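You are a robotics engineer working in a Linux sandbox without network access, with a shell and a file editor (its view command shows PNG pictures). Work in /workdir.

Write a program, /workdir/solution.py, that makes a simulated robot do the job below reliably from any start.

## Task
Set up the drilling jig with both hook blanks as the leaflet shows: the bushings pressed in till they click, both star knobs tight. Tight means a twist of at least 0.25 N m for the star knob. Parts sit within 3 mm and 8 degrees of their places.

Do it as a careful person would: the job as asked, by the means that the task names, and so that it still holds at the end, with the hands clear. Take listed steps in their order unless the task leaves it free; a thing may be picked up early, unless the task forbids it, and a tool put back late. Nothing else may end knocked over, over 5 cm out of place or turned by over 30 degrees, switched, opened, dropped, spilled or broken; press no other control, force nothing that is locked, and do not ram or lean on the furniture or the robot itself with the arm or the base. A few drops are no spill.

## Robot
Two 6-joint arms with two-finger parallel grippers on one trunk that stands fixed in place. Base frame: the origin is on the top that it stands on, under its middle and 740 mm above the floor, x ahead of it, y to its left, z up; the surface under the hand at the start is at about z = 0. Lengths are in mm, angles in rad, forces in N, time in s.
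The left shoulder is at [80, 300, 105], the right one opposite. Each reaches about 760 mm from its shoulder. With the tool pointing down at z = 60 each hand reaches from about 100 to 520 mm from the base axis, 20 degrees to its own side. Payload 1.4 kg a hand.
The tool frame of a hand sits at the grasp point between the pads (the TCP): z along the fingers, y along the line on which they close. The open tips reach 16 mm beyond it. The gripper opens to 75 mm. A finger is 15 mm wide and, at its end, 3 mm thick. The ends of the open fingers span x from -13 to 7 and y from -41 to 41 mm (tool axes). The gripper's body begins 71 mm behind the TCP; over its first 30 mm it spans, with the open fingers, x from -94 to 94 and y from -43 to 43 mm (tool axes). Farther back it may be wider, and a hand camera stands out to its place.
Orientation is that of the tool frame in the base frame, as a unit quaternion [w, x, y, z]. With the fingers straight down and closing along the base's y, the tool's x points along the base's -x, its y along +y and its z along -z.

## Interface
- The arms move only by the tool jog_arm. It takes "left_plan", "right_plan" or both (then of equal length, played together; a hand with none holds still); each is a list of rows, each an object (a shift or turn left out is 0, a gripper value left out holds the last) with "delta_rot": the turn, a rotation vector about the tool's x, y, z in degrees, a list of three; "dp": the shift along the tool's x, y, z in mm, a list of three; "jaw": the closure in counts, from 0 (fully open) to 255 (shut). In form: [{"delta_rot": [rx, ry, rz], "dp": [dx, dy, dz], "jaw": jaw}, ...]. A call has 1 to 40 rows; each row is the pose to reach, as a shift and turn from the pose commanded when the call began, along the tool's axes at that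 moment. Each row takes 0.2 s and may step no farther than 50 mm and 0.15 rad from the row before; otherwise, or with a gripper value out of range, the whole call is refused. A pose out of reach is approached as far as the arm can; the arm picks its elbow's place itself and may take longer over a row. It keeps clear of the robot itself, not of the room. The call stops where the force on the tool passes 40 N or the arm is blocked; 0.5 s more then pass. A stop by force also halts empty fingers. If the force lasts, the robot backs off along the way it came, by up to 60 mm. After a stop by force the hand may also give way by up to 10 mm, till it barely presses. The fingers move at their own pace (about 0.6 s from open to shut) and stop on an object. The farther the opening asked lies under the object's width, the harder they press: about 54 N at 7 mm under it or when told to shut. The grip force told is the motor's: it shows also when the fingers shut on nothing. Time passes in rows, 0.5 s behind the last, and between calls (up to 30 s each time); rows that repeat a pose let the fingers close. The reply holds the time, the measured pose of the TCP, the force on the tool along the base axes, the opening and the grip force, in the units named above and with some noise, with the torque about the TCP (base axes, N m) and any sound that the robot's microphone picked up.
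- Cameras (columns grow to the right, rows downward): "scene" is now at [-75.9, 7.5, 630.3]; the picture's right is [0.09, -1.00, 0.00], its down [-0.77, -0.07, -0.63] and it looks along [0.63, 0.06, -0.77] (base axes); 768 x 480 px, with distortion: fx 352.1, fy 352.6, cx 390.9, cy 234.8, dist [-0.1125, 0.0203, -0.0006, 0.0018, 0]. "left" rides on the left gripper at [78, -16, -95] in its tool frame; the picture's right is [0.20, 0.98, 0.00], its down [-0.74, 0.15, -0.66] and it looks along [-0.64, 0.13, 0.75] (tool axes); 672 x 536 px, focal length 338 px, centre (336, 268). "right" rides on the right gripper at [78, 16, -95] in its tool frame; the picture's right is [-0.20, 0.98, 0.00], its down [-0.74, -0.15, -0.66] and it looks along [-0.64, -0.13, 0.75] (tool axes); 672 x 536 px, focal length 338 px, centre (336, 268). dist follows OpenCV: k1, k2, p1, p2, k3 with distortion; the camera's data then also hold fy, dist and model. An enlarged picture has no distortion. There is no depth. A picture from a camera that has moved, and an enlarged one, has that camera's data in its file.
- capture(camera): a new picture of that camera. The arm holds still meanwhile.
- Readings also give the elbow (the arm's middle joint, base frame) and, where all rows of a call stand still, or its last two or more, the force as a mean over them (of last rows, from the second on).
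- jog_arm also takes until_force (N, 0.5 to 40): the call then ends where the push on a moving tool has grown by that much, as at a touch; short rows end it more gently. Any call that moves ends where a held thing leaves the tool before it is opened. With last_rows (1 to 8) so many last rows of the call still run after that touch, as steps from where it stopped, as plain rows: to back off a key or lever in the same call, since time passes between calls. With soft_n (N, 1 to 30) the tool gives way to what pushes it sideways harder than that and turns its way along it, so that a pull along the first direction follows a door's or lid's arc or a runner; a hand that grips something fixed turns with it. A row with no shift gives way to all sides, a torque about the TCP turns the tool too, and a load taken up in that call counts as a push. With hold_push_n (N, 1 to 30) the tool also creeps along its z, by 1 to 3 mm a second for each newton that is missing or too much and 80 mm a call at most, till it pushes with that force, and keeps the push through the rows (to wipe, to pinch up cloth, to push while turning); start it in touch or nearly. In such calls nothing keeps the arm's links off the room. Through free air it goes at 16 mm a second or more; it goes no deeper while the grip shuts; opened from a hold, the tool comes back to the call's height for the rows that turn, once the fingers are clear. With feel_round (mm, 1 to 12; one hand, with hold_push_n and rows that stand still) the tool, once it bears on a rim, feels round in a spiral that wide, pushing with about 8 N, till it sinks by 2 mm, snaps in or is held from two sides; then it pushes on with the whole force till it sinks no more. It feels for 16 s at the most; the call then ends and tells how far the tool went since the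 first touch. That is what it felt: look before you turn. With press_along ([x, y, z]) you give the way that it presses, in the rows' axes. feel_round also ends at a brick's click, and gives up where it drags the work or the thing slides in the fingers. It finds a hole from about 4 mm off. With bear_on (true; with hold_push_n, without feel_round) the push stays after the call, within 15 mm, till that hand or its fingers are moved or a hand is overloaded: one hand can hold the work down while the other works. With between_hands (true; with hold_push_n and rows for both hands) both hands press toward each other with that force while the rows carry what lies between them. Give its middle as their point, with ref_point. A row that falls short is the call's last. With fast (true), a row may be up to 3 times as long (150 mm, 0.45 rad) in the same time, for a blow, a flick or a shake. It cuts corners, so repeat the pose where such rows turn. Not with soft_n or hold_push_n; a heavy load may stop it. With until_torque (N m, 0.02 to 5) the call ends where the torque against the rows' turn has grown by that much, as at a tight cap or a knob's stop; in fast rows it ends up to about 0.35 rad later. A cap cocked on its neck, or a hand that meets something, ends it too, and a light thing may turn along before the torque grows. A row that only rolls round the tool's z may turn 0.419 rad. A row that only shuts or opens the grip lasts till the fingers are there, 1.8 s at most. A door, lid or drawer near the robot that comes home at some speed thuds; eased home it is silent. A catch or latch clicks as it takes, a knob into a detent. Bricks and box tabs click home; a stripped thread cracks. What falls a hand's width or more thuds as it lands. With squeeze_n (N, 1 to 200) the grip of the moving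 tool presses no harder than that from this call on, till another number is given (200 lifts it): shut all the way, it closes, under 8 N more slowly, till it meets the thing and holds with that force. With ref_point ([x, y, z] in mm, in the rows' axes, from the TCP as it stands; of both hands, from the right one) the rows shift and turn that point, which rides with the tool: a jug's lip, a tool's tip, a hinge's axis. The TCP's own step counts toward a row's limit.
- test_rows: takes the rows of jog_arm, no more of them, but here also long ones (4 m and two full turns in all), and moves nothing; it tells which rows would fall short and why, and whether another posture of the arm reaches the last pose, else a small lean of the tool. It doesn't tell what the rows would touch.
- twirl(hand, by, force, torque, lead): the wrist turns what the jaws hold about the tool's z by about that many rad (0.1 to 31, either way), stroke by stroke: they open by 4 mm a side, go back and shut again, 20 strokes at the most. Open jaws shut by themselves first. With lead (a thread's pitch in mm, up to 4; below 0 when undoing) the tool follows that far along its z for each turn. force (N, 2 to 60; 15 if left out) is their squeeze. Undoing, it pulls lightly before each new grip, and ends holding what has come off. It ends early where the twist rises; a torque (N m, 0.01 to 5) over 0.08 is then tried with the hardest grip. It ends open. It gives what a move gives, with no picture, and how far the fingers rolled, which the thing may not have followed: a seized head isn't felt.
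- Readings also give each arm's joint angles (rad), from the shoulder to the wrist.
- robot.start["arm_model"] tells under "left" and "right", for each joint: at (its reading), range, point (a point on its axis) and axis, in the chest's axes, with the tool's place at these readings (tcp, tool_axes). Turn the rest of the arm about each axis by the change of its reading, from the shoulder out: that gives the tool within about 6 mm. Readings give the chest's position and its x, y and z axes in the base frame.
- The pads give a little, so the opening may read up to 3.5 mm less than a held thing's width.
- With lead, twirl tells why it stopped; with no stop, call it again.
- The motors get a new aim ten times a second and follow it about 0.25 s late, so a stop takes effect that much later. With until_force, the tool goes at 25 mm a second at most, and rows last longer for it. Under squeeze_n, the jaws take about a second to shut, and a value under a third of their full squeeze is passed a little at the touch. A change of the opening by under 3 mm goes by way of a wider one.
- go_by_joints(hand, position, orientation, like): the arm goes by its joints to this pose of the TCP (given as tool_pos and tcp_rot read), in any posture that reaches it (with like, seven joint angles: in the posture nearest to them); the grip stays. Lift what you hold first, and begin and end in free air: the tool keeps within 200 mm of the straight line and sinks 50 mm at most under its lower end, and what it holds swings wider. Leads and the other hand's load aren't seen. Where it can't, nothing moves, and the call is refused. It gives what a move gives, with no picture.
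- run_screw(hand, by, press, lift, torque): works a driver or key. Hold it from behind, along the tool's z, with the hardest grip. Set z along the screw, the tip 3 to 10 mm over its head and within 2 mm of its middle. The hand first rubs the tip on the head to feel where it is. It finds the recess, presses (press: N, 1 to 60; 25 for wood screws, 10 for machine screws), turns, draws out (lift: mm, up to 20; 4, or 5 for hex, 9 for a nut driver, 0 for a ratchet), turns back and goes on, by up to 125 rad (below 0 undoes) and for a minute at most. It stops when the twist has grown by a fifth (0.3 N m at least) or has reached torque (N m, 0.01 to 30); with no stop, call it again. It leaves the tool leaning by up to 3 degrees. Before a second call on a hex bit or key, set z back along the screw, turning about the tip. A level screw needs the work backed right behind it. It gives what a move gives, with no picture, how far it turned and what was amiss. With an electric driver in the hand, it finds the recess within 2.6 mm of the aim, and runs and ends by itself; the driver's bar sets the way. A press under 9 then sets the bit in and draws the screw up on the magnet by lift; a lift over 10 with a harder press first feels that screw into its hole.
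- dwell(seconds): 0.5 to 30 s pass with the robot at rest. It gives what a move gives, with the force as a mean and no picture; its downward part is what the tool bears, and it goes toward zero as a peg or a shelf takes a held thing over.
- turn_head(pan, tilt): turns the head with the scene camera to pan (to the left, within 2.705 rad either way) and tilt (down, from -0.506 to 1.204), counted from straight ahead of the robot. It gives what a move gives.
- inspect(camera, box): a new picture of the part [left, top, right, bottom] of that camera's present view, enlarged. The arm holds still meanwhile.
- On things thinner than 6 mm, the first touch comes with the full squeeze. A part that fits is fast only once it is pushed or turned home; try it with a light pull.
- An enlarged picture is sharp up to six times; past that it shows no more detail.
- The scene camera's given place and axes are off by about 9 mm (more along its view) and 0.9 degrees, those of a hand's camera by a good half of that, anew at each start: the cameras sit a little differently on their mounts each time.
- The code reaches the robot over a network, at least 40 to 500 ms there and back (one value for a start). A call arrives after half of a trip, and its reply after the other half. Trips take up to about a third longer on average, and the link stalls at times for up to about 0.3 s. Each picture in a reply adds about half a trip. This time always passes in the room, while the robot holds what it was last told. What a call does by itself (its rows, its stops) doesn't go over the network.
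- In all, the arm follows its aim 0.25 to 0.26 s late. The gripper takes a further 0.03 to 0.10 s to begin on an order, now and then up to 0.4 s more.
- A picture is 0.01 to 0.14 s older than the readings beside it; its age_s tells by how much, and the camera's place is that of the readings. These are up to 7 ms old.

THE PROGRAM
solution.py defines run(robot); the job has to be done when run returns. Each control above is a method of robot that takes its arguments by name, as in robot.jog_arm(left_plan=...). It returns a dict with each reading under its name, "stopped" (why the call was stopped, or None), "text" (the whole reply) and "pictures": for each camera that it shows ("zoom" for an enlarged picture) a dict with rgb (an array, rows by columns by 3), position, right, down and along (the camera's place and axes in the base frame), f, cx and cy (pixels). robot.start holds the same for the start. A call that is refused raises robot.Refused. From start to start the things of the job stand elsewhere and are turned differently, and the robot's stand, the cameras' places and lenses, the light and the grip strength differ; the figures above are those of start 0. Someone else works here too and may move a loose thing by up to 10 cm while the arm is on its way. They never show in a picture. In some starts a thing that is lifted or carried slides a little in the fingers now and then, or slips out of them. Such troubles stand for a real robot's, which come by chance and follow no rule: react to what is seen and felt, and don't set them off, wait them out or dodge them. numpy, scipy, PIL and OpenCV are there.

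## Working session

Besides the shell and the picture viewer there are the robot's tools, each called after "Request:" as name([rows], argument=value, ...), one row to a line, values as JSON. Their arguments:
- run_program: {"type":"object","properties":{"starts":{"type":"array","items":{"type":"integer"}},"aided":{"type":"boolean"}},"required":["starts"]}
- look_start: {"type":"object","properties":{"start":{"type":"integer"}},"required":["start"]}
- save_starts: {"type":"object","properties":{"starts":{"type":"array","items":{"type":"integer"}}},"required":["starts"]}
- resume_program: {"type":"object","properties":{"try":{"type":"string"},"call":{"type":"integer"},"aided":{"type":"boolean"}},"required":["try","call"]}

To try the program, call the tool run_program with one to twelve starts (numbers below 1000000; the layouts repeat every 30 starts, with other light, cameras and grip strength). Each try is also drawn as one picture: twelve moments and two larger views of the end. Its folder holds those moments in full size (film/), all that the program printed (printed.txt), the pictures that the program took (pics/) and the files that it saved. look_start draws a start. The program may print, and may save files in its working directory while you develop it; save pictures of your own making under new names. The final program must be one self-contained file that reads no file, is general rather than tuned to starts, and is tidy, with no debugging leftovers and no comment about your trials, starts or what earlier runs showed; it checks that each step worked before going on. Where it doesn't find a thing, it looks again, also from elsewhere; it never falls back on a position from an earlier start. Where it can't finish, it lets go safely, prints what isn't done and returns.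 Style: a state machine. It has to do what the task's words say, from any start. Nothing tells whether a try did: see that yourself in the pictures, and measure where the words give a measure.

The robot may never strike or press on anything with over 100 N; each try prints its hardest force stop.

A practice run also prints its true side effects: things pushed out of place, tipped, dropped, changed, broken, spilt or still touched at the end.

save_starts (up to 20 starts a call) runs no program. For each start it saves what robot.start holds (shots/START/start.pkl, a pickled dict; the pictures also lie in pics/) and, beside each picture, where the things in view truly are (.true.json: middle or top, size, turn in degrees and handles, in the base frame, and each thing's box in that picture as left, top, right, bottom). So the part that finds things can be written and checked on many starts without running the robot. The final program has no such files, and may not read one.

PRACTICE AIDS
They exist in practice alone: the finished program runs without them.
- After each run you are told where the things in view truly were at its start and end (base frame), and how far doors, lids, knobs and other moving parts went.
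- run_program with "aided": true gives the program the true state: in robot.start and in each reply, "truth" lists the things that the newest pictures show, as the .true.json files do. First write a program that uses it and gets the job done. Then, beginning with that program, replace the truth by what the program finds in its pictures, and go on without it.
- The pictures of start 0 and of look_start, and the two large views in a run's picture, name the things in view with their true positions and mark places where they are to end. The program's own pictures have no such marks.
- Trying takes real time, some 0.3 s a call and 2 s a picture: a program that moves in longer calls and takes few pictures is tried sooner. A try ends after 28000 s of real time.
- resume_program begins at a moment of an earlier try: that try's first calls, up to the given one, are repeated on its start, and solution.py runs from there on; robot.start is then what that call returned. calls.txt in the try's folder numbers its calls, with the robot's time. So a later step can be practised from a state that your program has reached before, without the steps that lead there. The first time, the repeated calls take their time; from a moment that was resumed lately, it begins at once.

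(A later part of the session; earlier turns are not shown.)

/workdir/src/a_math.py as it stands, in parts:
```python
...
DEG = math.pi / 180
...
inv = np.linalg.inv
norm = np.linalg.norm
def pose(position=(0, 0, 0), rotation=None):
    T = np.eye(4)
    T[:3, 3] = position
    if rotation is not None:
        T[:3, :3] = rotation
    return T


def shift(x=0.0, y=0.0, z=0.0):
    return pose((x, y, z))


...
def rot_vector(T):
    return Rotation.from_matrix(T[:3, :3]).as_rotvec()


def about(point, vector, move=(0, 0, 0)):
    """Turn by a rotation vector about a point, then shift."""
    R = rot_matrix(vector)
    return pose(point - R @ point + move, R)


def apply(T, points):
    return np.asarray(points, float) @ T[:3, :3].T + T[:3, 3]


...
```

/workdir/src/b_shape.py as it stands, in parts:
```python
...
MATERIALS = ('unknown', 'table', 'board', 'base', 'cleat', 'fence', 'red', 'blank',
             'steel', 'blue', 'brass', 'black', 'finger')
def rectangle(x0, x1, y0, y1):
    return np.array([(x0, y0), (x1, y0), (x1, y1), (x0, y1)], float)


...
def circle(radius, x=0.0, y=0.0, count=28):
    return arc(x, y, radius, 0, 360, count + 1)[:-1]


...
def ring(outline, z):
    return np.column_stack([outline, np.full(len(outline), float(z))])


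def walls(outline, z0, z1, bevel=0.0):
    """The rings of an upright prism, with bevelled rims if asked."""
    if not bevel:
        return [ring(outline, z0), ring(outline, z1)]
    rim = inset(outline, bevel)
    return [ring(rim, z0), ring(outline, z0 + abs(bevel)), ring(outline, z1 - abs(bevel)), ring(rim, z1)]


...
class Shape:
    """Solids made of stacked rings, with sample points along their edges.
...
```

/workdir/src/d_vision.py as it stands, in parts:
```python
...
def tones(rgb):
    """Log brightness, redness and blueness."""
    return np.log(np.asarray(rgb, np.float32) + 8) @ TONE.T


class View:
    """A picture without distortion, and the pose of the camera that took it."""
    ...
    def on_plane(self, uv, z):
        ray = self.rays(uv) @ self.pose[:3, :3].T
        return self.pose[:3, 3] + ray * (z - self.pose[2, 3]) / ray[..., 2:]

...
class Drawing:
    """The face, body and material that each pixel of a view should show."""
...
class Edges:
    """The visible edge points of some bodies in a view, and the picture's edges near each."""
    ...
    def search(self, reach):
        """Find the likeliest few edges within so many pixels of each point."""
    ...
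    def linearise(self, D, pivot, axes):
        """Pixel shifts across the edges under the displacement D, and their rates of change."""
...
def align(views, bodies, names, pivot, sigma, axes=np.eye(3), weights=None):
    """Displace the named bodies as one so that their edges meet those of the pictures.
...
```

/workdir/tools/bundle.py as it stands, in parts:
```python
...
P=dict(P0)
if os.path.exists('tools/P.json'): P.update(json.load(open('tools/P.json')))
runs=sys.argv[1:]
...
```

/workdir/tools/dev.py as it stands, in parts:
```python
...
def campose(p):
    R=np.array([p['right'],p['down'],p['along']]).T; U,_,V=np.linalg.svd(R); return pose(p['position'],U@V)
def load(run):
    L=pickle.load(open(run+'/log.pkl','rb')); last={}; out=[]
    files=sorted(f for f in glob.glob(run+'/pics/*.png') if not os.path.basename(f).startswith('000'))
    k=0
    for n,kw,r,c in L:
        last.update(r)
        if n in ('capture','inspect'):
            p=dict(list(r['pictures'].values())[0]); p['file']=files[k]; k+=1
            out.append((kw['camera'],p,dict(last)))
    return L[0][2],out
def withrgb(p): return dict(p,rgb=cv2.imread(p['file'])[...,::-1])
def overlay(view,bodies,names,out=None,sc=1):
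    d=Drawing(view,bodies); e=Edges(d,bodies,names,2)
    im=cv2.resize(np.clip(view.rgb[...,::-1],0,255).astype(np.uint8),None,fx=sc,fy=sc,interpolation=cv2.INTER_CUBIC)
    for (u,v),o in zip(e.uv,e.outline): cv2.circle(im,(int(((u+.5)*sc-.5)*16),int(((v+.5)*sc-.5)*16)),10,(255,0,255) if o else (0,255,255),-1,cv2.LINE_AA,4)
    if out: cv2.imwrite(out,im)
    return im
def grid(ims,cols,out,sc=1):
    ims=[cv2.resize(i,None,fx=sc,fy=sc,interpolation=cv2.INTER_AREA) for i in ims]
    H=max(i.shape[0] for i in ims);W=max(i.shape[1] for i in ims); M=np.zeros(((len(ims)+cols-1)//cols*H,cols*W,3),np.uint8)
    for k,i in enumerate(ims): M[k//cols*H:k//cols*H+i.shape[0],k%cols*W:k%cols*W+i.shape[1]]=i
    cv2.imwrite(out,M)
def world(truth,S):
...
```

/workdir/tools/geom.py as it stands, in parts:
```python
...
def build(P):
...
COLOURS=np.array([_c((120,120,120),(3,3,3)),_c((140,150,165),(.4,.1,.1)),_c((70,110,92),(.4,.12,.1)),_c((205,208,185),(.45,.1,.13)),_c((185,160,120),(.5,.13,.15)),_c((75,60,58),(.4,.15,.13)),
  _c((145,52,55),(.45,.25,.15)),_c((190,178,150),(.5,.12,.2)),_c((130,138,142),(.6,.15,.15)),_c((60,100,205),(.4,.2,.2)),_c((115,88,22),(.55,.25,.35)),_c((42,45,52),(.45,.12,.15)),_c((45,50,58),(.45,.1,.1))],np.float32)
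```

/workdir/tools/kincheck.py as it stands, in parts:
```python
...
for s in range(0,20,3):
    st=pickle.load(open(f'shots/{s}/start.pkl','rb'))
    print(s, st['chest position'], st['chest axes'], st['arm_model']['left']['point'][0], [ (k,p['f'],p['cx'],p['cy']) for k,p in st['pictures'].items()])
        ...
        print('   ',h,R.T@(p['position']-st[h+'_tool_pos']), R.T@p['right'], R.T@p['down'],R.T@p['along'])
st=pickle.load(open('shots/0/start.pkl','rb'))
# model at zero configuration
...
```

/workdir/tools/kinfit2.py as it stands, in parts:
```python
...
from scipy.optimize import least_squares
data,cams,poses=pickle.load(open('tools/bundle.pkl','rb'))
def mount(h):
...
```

View /workdir/view/a.png

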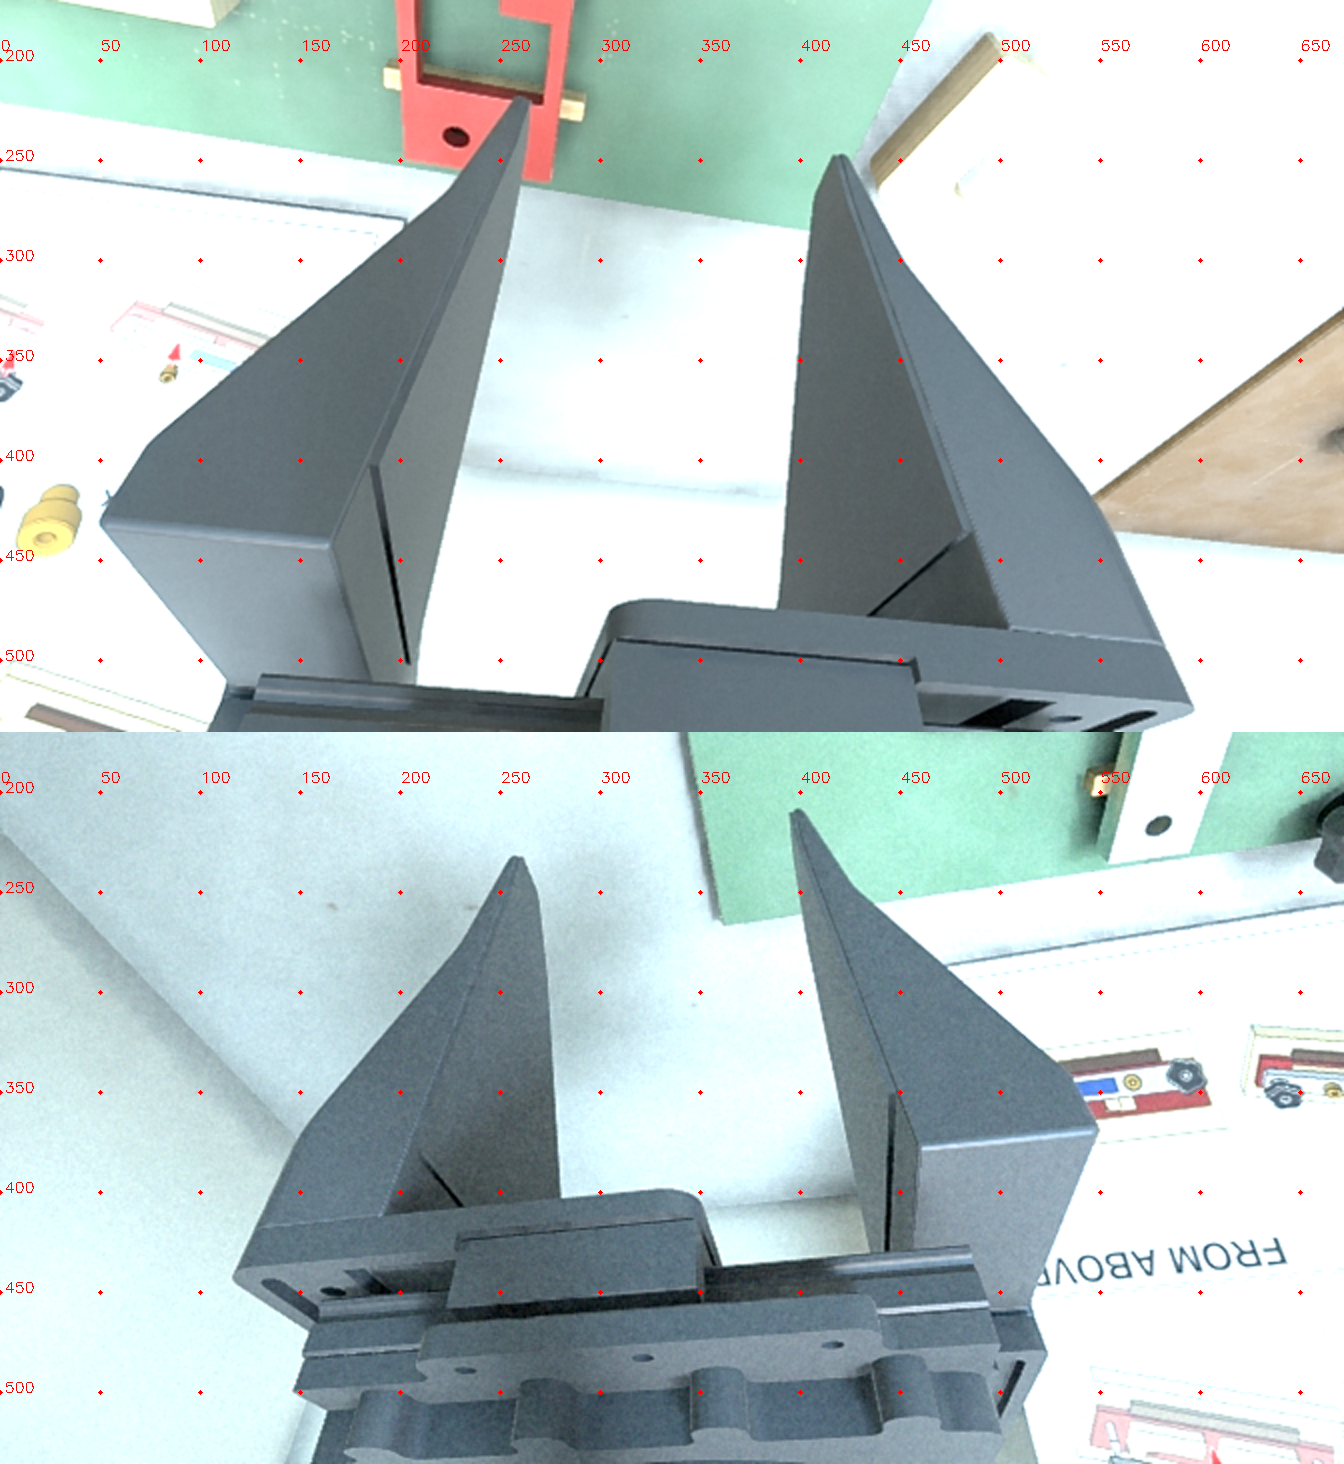

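```bash
cd /workdir; cat >> tools/dev.py <<'EOF'
SIDE={'left':1,'right':-1}
def mount(h):
    s=SIDE[h]; r=np.array([.2028*s,.9792,0]); a=np.array([-.643,.133*s,.7542]); a/=norm(a); r-=a*(r@a); r/=norm(r)
    return pose([78,-16*s,-95],np.stack([r,np.cross(a,r),a],1))
EOF
cat > /tmp/t.py <<'EOF'
exec(open('tools/dev.py').read())
def mnt(h,x): return shift(*x[:3])@mount(h)@about(np.zeros(3),np.array(x[3:])*DEG)
ML=mnt('left',[-1.55,.92,8.31,.14,-.34,-.33]); MR=mnt('right',[3.07,3.73,-8.55,0,.11,.03])
def ray(M,uv): return M[:3,3],M[:3,:3]@[(uv[0]-335.5)/337.6,(uv[1]-267.5)/337.6,1]
pts={'tipA':((261,219),(399,209)),'k1A':((225,267),(427,247)),'k2A':((74,393),(535,345)),'boA':((50,431),(549,370)),'biA':((165,444),(460,377)),'lowA':((113,512),(517,459)),
 'tipB':((420,247),(259,232)),'bkB':((407,268),(269,252)),'k1B':((452,301),(231,276)),'k2B':((553,427),(147,374)),'p1':((578,492),(127,420)),'p2':((596,525),(116,443)),'biB':((505,484),(191,411)),'p3':((304,476),(351,404)),'p4':((303,491),(353,413))}
for k,(a,b) in pts.items():
    o1,d1=ray(ML,a); o2,d2=ray(MR,b); o2=o2*[1,-1,1]; d2=d2*[1,-1,1]
    t=np.linalg.lstsq(np.stack([d1,-d2],1),o2-o1,rcond=None)[0]
    print(k,o1+t[0]*d1,o2+t[1]*d2,'x=7:',o1+d1*(7-o1[0])/d1[0],o2+d2*(7-o2[0])/d2[0])
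EOF
python3 /tmp/t.py
```

```text
tipA [-20.6  -33.8   54.94] [-20.17 -34.31  55.17] x=7: [  7.   -28.48  14.66] [  7.   -30.4   12.58]
k1A [ -6.74 -37.87   1.93] [ -6.07 -38.89   2.3 ] x=7: [  7.   -34.11 -12.71] [  7.   -36.02 -13.57]
k2A [ -1.25 -56.48 -50.1 ] [ -1.45 -56.24 -50.23] x=7: [  7.   -52.09 -53.99] [  7.   -52.5  -55.69]
boA [  0.59 -55.48 -58.75] [  0.57 -55.45 -58.77] x=7: [  7.   -52.07 -61.12] [  7.   -52.6  -62.35]
biA [  3.97 -33.31 -60.47] [  4.29 -34.19 -60.2 ] x=7: [  7.   -32.55 -61.57] [  7.   -33.68 -61.73]
lowA [-57.29 -56.22 -58.54] [-57.31 -56.18 -58.55] x=7: [  7.   -36.44 -72.07] [  7.   -39.24 -79.46]
tipB [18.79 23.12 -2.56] [17.44 21.5  -2.75] x=7: [ 7.   30.94 14.64] [ 7.   28.26 13.78]
bkB [-2.26 28.75 12.48] [-3.17 27.14 12.47] x=7: [ 7.   23.6   0.82] [ 7.   21.48 -1.53]
k1B [ 14.53  31.   -20.16] [ 13.45  29.69 -20.27] x=7: [  7.    36.6  -12.07] [  7.    34.4  -12.34]
k2B [  9.1   50.09 -51.33] [  8.4   49.4  -51.39] x=7: [  7.    52.11 -50.23] [  7.    50.73 -50.38]
p1 [  7.9   49.85 -64.04] [  7.68  49.62 -64.04] x=7: [  7.    50.71 -63.74] [  7.    50.26 -63.68]
p2 [  8.09  50.3  -69.56] [  7.59  49.79 -69.59] x=7: [  7.    51.34 -69.29] [  7.    50.34 -69.32]
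biB [ 10.62  31.67 -64.62] [  9.86  30.61 -64.63] x=7: [  7.    34.24 -63.4 ] [  7.    32.62 -63.07]
p3 [  3.07  -6.31 -63.67] [  2.99  -7.57 -63.44] x=7: [  7.    -6.78 -64.9 ] [  7.    -8.19 -65.5 ]
p4 [  4.31  -6.45 -66.54] [  4.17  -8.14 -66.28] x=7: [  7.    -6.77 -67.29] [  7.    -8.57 -67.65]
```

```bash
cd /workdir; cat > tools/fingerfit.py <<'EOF'
exec(open('tools/dev.py').read())
# rings: z, x_back, x_front, y_inner, y_outer (y from the pad plane, outward)
Q=dict(z0=16.,b0=-2.,f0=5.,i0=0.,o0=2.2, z1=12.,b1=-7.,f1=6.,i1=0.,o1=3., z2=-12.5,b2=-20.,f2=7.,i2=0.3,o2=7., z3=-52.,b3=-60.,f3=7.,i3=3.,o3=23., z4=-62.,b4=-88.,f4=7.,i4=4.,o4=23.,
   pz0=-69.5,pz1=-63.,pf=7.,pi=-35.,po=23.,pb=-15.)
if os.path.exists('tools/Q.json'): Q.update(json.load(open('tools/Q.json')))
def fingers(Q):
    out={}
    for s in (1,-1):
      for plate in (0,1):
        sol=[('finger',[ring(rectangle(Q[f'b{k}'],Q[f'f{k}'],*sorted([s*Q[f'i{k}'],s*Q[f'o{k}']])),Q[f'z{k}']) for k in (4,3,2,1,0)],[])]
        if plate: sol.append(('finger',walls(rectangle(Q['pb'],Q['pf'],*sorted([s*Q['pi'],s*Q['po']])),Q['pz0'],Q['pz1']),[]))
        out[s,plate]=Shape(sol,1.0)
    return out
def bodies(F,h,w):
    B={f'finger{s}':(F[s,int(s==SIDE[h])],shift(y=s*w/2)) for s in (1,-1)}
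    B['body']=(BODY,pose()); return B
BODY=Shape([('finger',walls(rectangle(-92,4,-45,45),-100,-70),[])],50)
K={('runs/004_start0','left'):[-1.55,.92,8.31,.14,-.34,-.33],('runs/004_start0','right'):[3.07,3.73,-8.55,0,.11,.03],('runs/004_start8','left'):[-4.38,1.04,6,.15,-.07,.04],('runs/004_start8','right'):[-2.48,-1.82,3.55,.16,0,-.12],('runs/004_start13','left'):[-2.75,1.07,2.53,-.04,-.08,-.02],('runs/004_start13','right'):[10.47,-.08,-6.04,.11,.06,0]}
M0={k:shift(*x[:3])@mount(k[1])@about(np.zeros(3),np.array(x[3:])*DEG) for k,x in K.items()}; M=dict(M0)
if __name__=='__main__':
  data=[]
  for run in {k[0] for k in K}:
    st,pics=load(run)
    for i,(cam,p,r) in enumerate(pics):
        if cam!='scene' and (r[cam+'_gripper_width']<70 or i%6==0): data.append((run,cam,p,r[cam+'_gripper_width']))
  names=[k for k in Q if k not in('z0',)]
  for it,w0 in enumerate((5,4,3,2,1.5,1,1,.7,.7)):
    F=fingers(Q); dV={}
    for k in names:
        F2=fingers(dict(Q,**{k:Q[k]+.02})); dV[k]={n:(F2[n].vertices-F[n].vertices)/.02 for n in F}
    n=len(names); col={k:n+6*i for i,k in enumerate(M)}; N=n+6*len(M)
    H=np.diag(np.r_[np.ones(n),np.tile([1/.5**2]*3+[1/(.15*DEG)**2]*3,len(M))]); g=np.zeros(N); rms=[]
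    for k in M: g[col[k]:col[k]+6]=np.diag(H)[col[k]:col[k]+6]*np.r_[M0[k][:3,3]-M[k][:3,3],rot_vector(M0[k]@inv(M[k]))]
    for run,h,p,w in data:
        B=bodies(F,h,w); v=View(withrgb(p),M[run,h]); d=Drawing(v,B); v.cast=np.zeros(3,np.float32)
        e=Edges(d,B,['finger1','finger-1'],4); e.search(int(3*w0+2))
        share=e.scores*np.exp(-.5*(e.offsets/w0)**2); tot=share.sum(1); wt=tot/(tot+.08)/w0**2*.05*np.where(e.outline,1,.3); res=(share*e.offsets).sum(1)/(tot+1e-9)
        rms.append(np.sqrt((wt*res**2).sum()/wt.sum()))
        _,rates=e.linearise(np.eye(4),v.pose[:3,3],np.eye(3)); J=np.zeros((len(res),N)); J[:,col[run,h]:col[run,h]+6]=-rates
        for s in (1,-1):
            m=e.owner==f'finger{s}'; key=(s,int(s==SIDE[h])); sh=F[key]; i=e.index[m]
            for j,k in enumerate(names):
                D=dV[k][key]; J[m,j]=np.sum(rates[m,:3]*(D[sh.ends[i,0]]*(1-sh.fraction[i])+D[sh.ends[i,1]]*sh.fraction[i]),1)
        H+=J.T@(J*wt[:,None]); g+=J.T@(wt*res)
    x=np.linalg.solve(H,g); sd=np.sqrt(np.diag(inv(H)))
    for j,k in enumerate(names): Q[k]+=x[j]
    for k in M: y=x[col[k]:col[k]+6]; M[k]=about(M[k][:3,3],y[3:],y[:3])@M[k]
    print(it,np.median(rms))
  print(', '.join(f'{k}={Q[k]:.2f}({sd[j]:.2f})' for j,k in enumerate(names)))
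  for k in M: print(k,M[k][:3,3]-M0[k][:3,3],rot_vector(M[k]@inv(M0[k]))/DEG)
  json.dump(Q,open('tools/Q.json','w')); ims=[]
  for run,h,p,w in data:
    if run.endswith('t0') and 30<w<60: ims.append(overlay(View(withrgb(p),M[run,h]),bodies(fingers(Q),h,w),['finger1','finger-1','body'])[170:])
  grid(ims,2,'view/a.png')
EOF
python3 tools/fingerfit.py
```

```text
0 2.88338430348758
1 1.6883310468618622
2 1.3224477765468923
3 1.0671072884428319
4 0.8685348067424846
5 0.6898303940071497
6 0.613878447656692
7 0.48882152904291054
8 0.4176258593288475
b0=-3.41(0.77), f0=5.85(0.27), i0=-0.00(0.09), o0=2.64(0.26), z1=11.59(0.62), b1=-8.66(0.59), f1=6.30(0.29), i1=-0.25(0.08), o1=3.30(0.18), z2=-11.37(0.39), b2=-28.73(0.44), f2=6.66(0.23), i2=0.64(0.06), o2=7.05(0.13), z3=-48.74(0.28), b3=-63.43(0.48), f3=6.00(0.22), i3=3.07(0.07), o3=23.20(0.12), z4=-60.81(0.20), b4=-87.96(1.00), f4=4.02(0.23), i4=5.45(0.09), o4=25.24(0.10), pz0=-68.79(0.19), pz1=-62.98(0.19), pf=6.31(0.24), pi=-35.40(0.06), po=22.88(0.17), pb=-15.79(0.81)
('runs/004_start0', 'left') [-0.35 -0.53  0.24] [ 0.35 -0.08  0.03]
('runs/004_start0', 'right') [ 0.43 -0.63 -0.19] [-0.01  0.04 -0.39]
('runs/004_start8', 'left') [-0.01  0.53  0.37] [0.   0.07 0.25]
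('runs/004_start8', 'right') [ 0.38  0.13 -0.87] [0.09 0.11 0.06]
('runs/004_start13', 'left') [-0.26  0.28 -0.14] [-0.04 -0.06  0.1 ]
('runs/004_start13', 'right') [0.35 0.11 0.55] [-0.03  0.14 -0.05]
```

View /workdir/view/a.png

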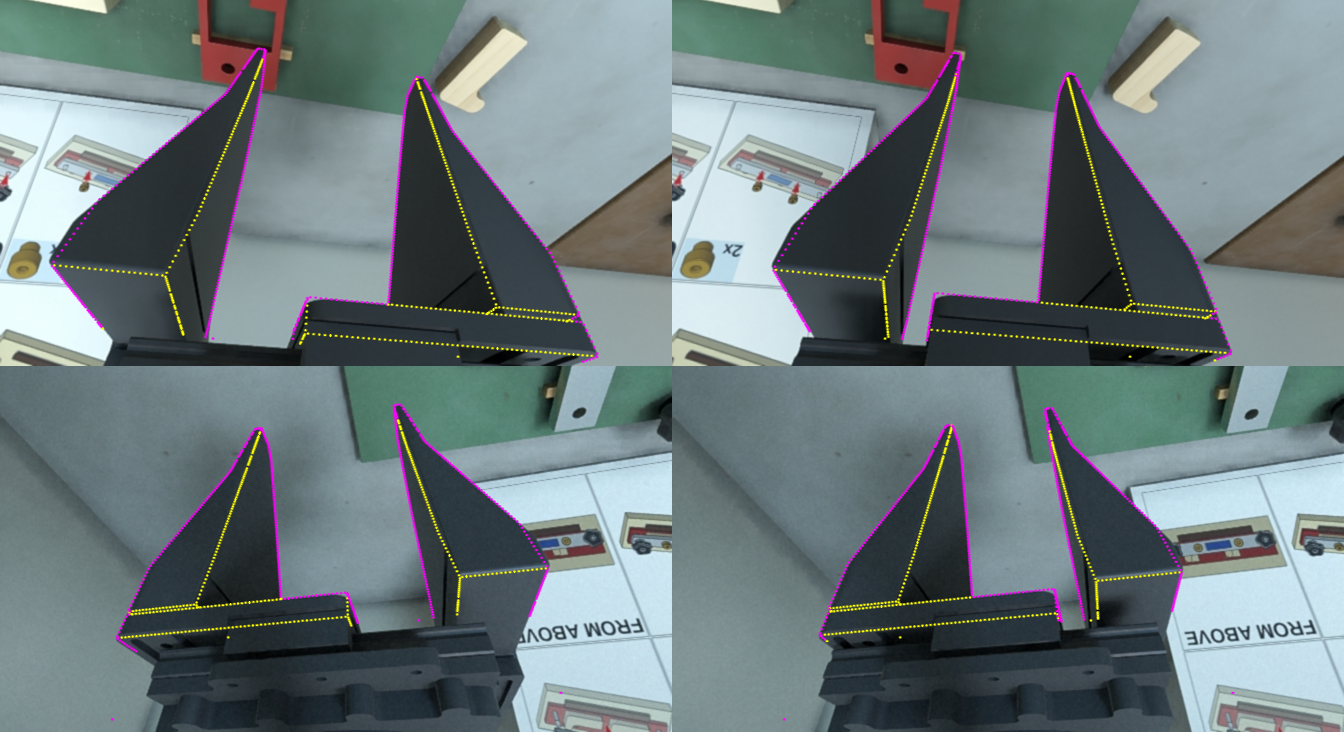

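```bash
cd /workdir
cat > /tmp/t.py <<'EOF'
exec(open('tools/dev.py').read())
P=json.load(open('tools/P.json')); S=build(P)
st=pickle.load(open('shots/0/start.pkl','rb')); tr=json.load(open('shots/0/pics/000_scene.true.json'))['things']; B=world(tr,S)
j=json.load(open('runs/001_start0/pics/006_zoom.json')); j['file']='runs/001_start0/pics/006_zoom.png'; v=View(withrgb(j),campose(j))
j=json.load(open('runs/001_start0/pics/008_zoom.json')); j['file']='runs/001_start0/pics/008_zoom.png'; v2=View(withrgb(j),campose(j))
F=align([v,v2],B,['board','cleats','base','plate','bar'],v.pose[:3,3],[10,10,10,1,1,1]); C=inv(F.move)@v.pose; print(F.support,C[:3,3])
j=json.load(open('runs/001_start0/pics/001_zoom.json')); j['file']='runs/001_start0/pics/001_zoom.png'; v=View(withrgb(j),C)
print([v.on_plane(p,z) for p,z in (((71,31),265),((685,40),265),((630,462),2),((92,448),2))])
for s in (11,14,17):
    st=pickle.load(open(f'shots/{s}/start.pkl','rb')); p=st['pictures']['scene']; K=np.array([[p['f'],0,p['cx']],[0,p['fy'],p['cy']],[0,0,1]]); T=campose(p)
    X,Y=np.meshgrid(np.arange(900,-300,-3.),np.arange(1100,-900,-3.),indexing='ij'); W=np.stack([X,Y,0*X],-1).reshape(-1,3); L=apply(inv(T),W)
    uv=cv2.projectPoints(L,np.zeros(3),np.zeros(3),K,p['dist'])[0].reshape(*X.shape,2).astype(np.float32)
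    im=cv2.remap(p['rgb'][...,::-1].copy(),uv,None,cv2.INTER_LINEAR)
    for x in range(-200,900,100):
        cv2.putText(im,str(x),(0,(900-x)//3),0,.35,(0,0,255))
        for y in range(-800,1100,100): cv2.circle(im,((1100-y)//3,(900-x)//3),1,(0,0,255),-1); cv2.putText(im,str(y),((1100-y)//3-10,395),0,.3,(0,0,255))
    globals()[f'im{s}']=im
grid([im11,im14,im17],2,'view/a.png',1.2)
# colours
data,cams,poses=pickle.load(open('tools/bundle.pkl','rb')); acc={}
for run,cam,key,p,r in data[::2]:
    B={b:(S[s],T) for b,(s,T) in poses[run].items()}; v=View(withrgb(p),cams[key]); z=v.f/337.6; v.f*=.997; v.centre+=np.array([-.05,-.91])*z
    d=Drawing(v,B); m=d.materials[d.face]; t=tones(v.rgb)
    ok=np.ones(m.shape,bool)
    if z<1.01: ok[200:]=False
    bm=(m==2)&ok
    if bm.sum()<3000: continue
    cast=np.median(t[bm],0)-COLOURS[2,:3]
    for k in range(1,12):
        mk=cv2.erode(((m==k)&ok).astype(np.uint8),np.ones((3,3)))>0
        if mk.sum()>100: acc.setdefault(k,[]).append((t[mk]-cast)[np.random.randint(0,mk.sum(),200)])
for k in sorted(acc):
    a=np.vstack(acc[k]); q=np.percentile(a,[5,16,50,84,95],axis=0); print(MATERIALS[k],len(acc[k]),'nom',COLOURS[k,:3],'lum',q[:,0],'red',q[:,1],'blue',q[:,2])
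EOF
python3 /tmp/t.py
```

```text
0.8097826086956522 [-94.4    8.25 629.79]
[array([623.17, 217.03, 265.  ]), array([ 637.55, -202.08,  265.  ]), array([ 490.08, -208.52,    2.  ]), array([475.11, 212.6 ,   2.  ])]
table 107 nom [ 5.07 -0.07  0.09] lum [4.28 4.76 5.01 5.22 5.33] red [-0.23 -0.21 -0.19 -0.18 -0.17] blue [-0.08 -0.04 -0.02 -0.01  0.  ]
board 117 nom [ 4.58 -0.41 -0.17] lum [4.1  4.4  4.58 4.69 4.78] red [-0.45 -0.44 -0.41 -0.39 -0.36] blue [-0.2  -0.18 -0.17 -0.15 -0.13]
base 84 nom [ 5.33 -0.01 -0.11] lum [4.18 4.71 5.25 5.4  5.46] red [-0.19 -0.13 -0.1  -0.09 -0.07] blue [-0.29 -0.21 -0.17 -0.14 -0.12]
cleat 109 nom [ 5.08  0.14 -0.27] lum [4.13 4.42 5.   5.17 5.23] red [-0.09 -0.03  0.    0.02  0.04] blue [-0.4  -0.35 -0.31 -0.28 -0.26]
fence 50 nom [ 4.28  0.2  -0.03] lum [3.82 4.13 4.37 4.52 4.59] red [-0.01  0.02  0.05  0.08  0.1 ] blue [-0.26 -0.23 -0.2  -0.17 -0.15]
red 61 nom [4.42 0.94 0.05] lum [3.64 3.84 4.51 4.7  4.82] red [0.36 0.5  0.64 0.75 0.81] blue [-0.19 -0.12 -0.07 -0.03  0.  ]
blank 31 nom [ 5.19  0.06 -0.16] lum [3.78 4.16 4.59 5.35 5.45] red [-0.19 -0.14 -0.07 -0.04 -0.01] blue [-0.33 -0.3  -0.19 -0.15 -0.09]
steel 78 nom [ 4.97 -0.06  0.03] lum [4.22 4.6  4.97 5.21 5.57] red [-0.39 -0.23 -0.15 -0.11 -0.07] blue [-0.2  -0.18 -0.06 -0.02  0.01]
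blue 34 nom [ 4.75 -0.46  0.68] lum [4.42 4.52 4.66 4.75 4.87] red [-0.68 -0.63 -0.55 -0.47 -0.42] blue [0.41 0.45 0.51 0.55 0.57]
brass 19 nom [ 4.26  0.25 -1.16] lum [3.29 3.65 4.23 4.61 5.05] red [-0.26 -0.18  0.03  0.19  0.22] blue [-1.29 -1.18 -1.04 -0.8  -0.68]
black 31 nom [ 3.99 -0.06  0.12] lum [3.18 3.64 4.12 4.42 4.67] red [-0.39 -0.3  -0.19 -0.14 -0.1 ] blue [-0.18 -0.09 -0.    0.04  0.09]
```

View /workdir/view/a.png

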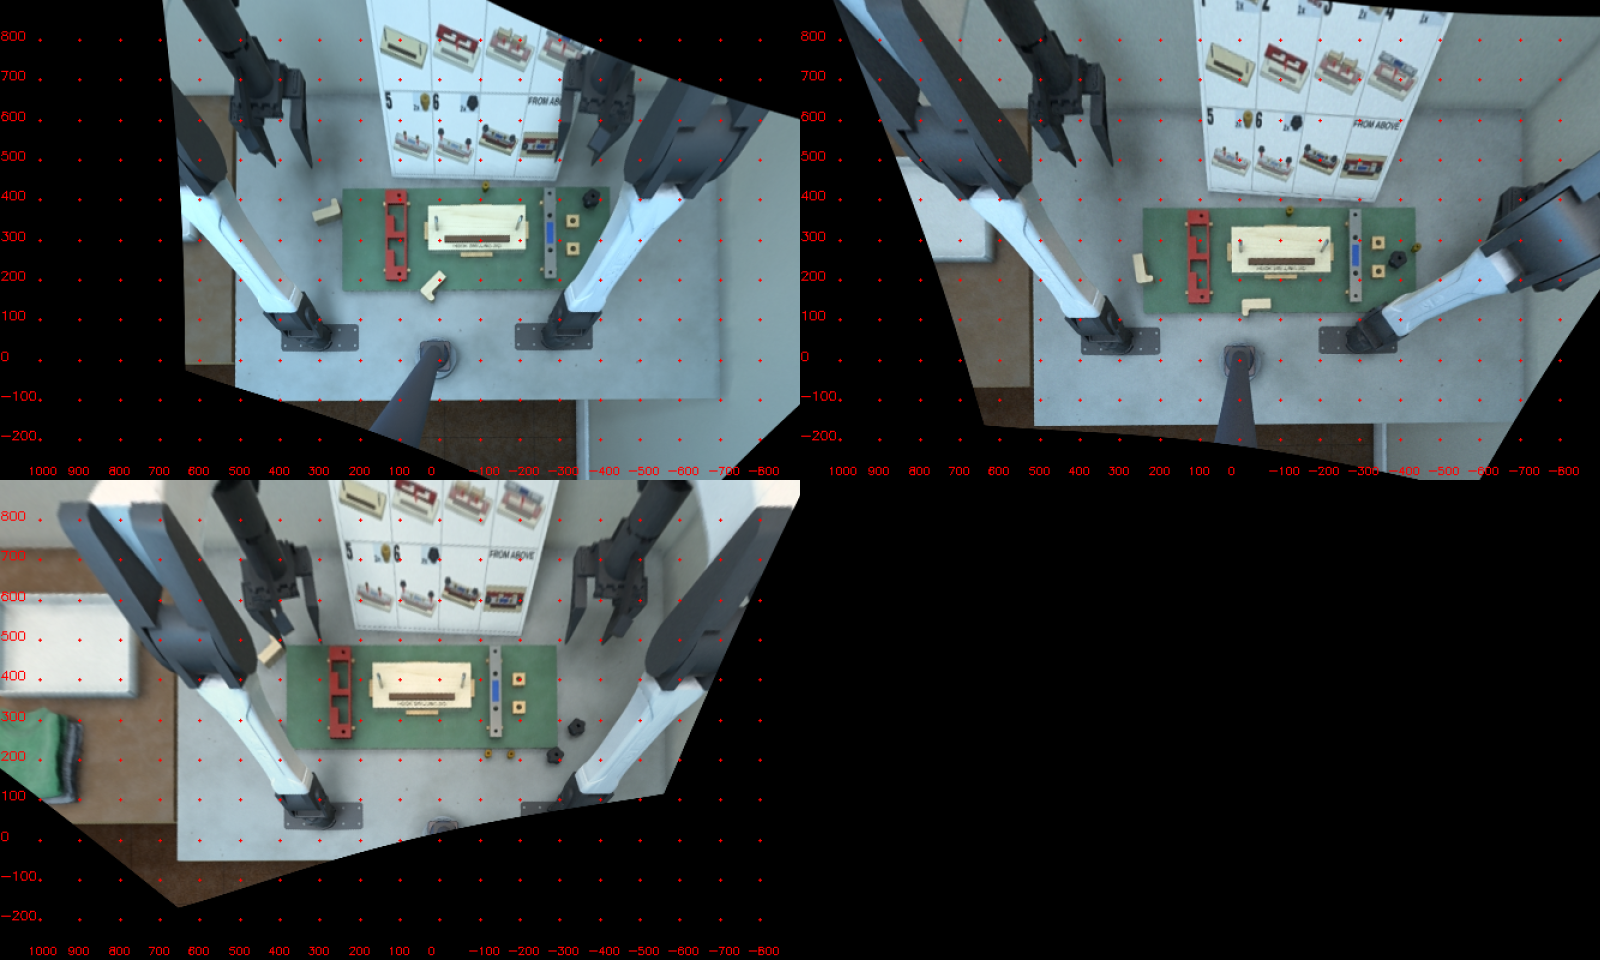

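```bash
cd /workdir && ls -R src tools exp && wc -l src/* tools/* exp/*.py
```

```text
exp:
base.py
e1.py
e2.py
e3.py
kin.py
util.py

src:
a_math.py
b_shape.py
d_vision.py

tools:
P.json
Q.json
bundle.pkl
bundle.py
dev.py
fingerfit.py
geom.py
kincheck.py
kinfit.py
kinfit2.py
mont.py
summ.py
    75 src/a_math.py
    93 src/b_shape.py
   267 src/d_vision.py
     0 tools/P.json
     0 tools/Q.json
  1318 tools/bundle.pkl
    69 tools/bundle.py
    41 tools/dev.py
    54 tools/fingerfit.py
    44 tools/geom.py
    23 tools/kincheck.py
    35 tools/kinfit.py
    38 tools/kinfit2.py
    15 tools/mont.py
    11 tools/summ.py
    42 exp/base.py
    34 exp/e1.py
    41 exp/e2.py
    48 exp/e3.py
    26 exp/kin.py
    18 exp/util.py
  2292 total
```

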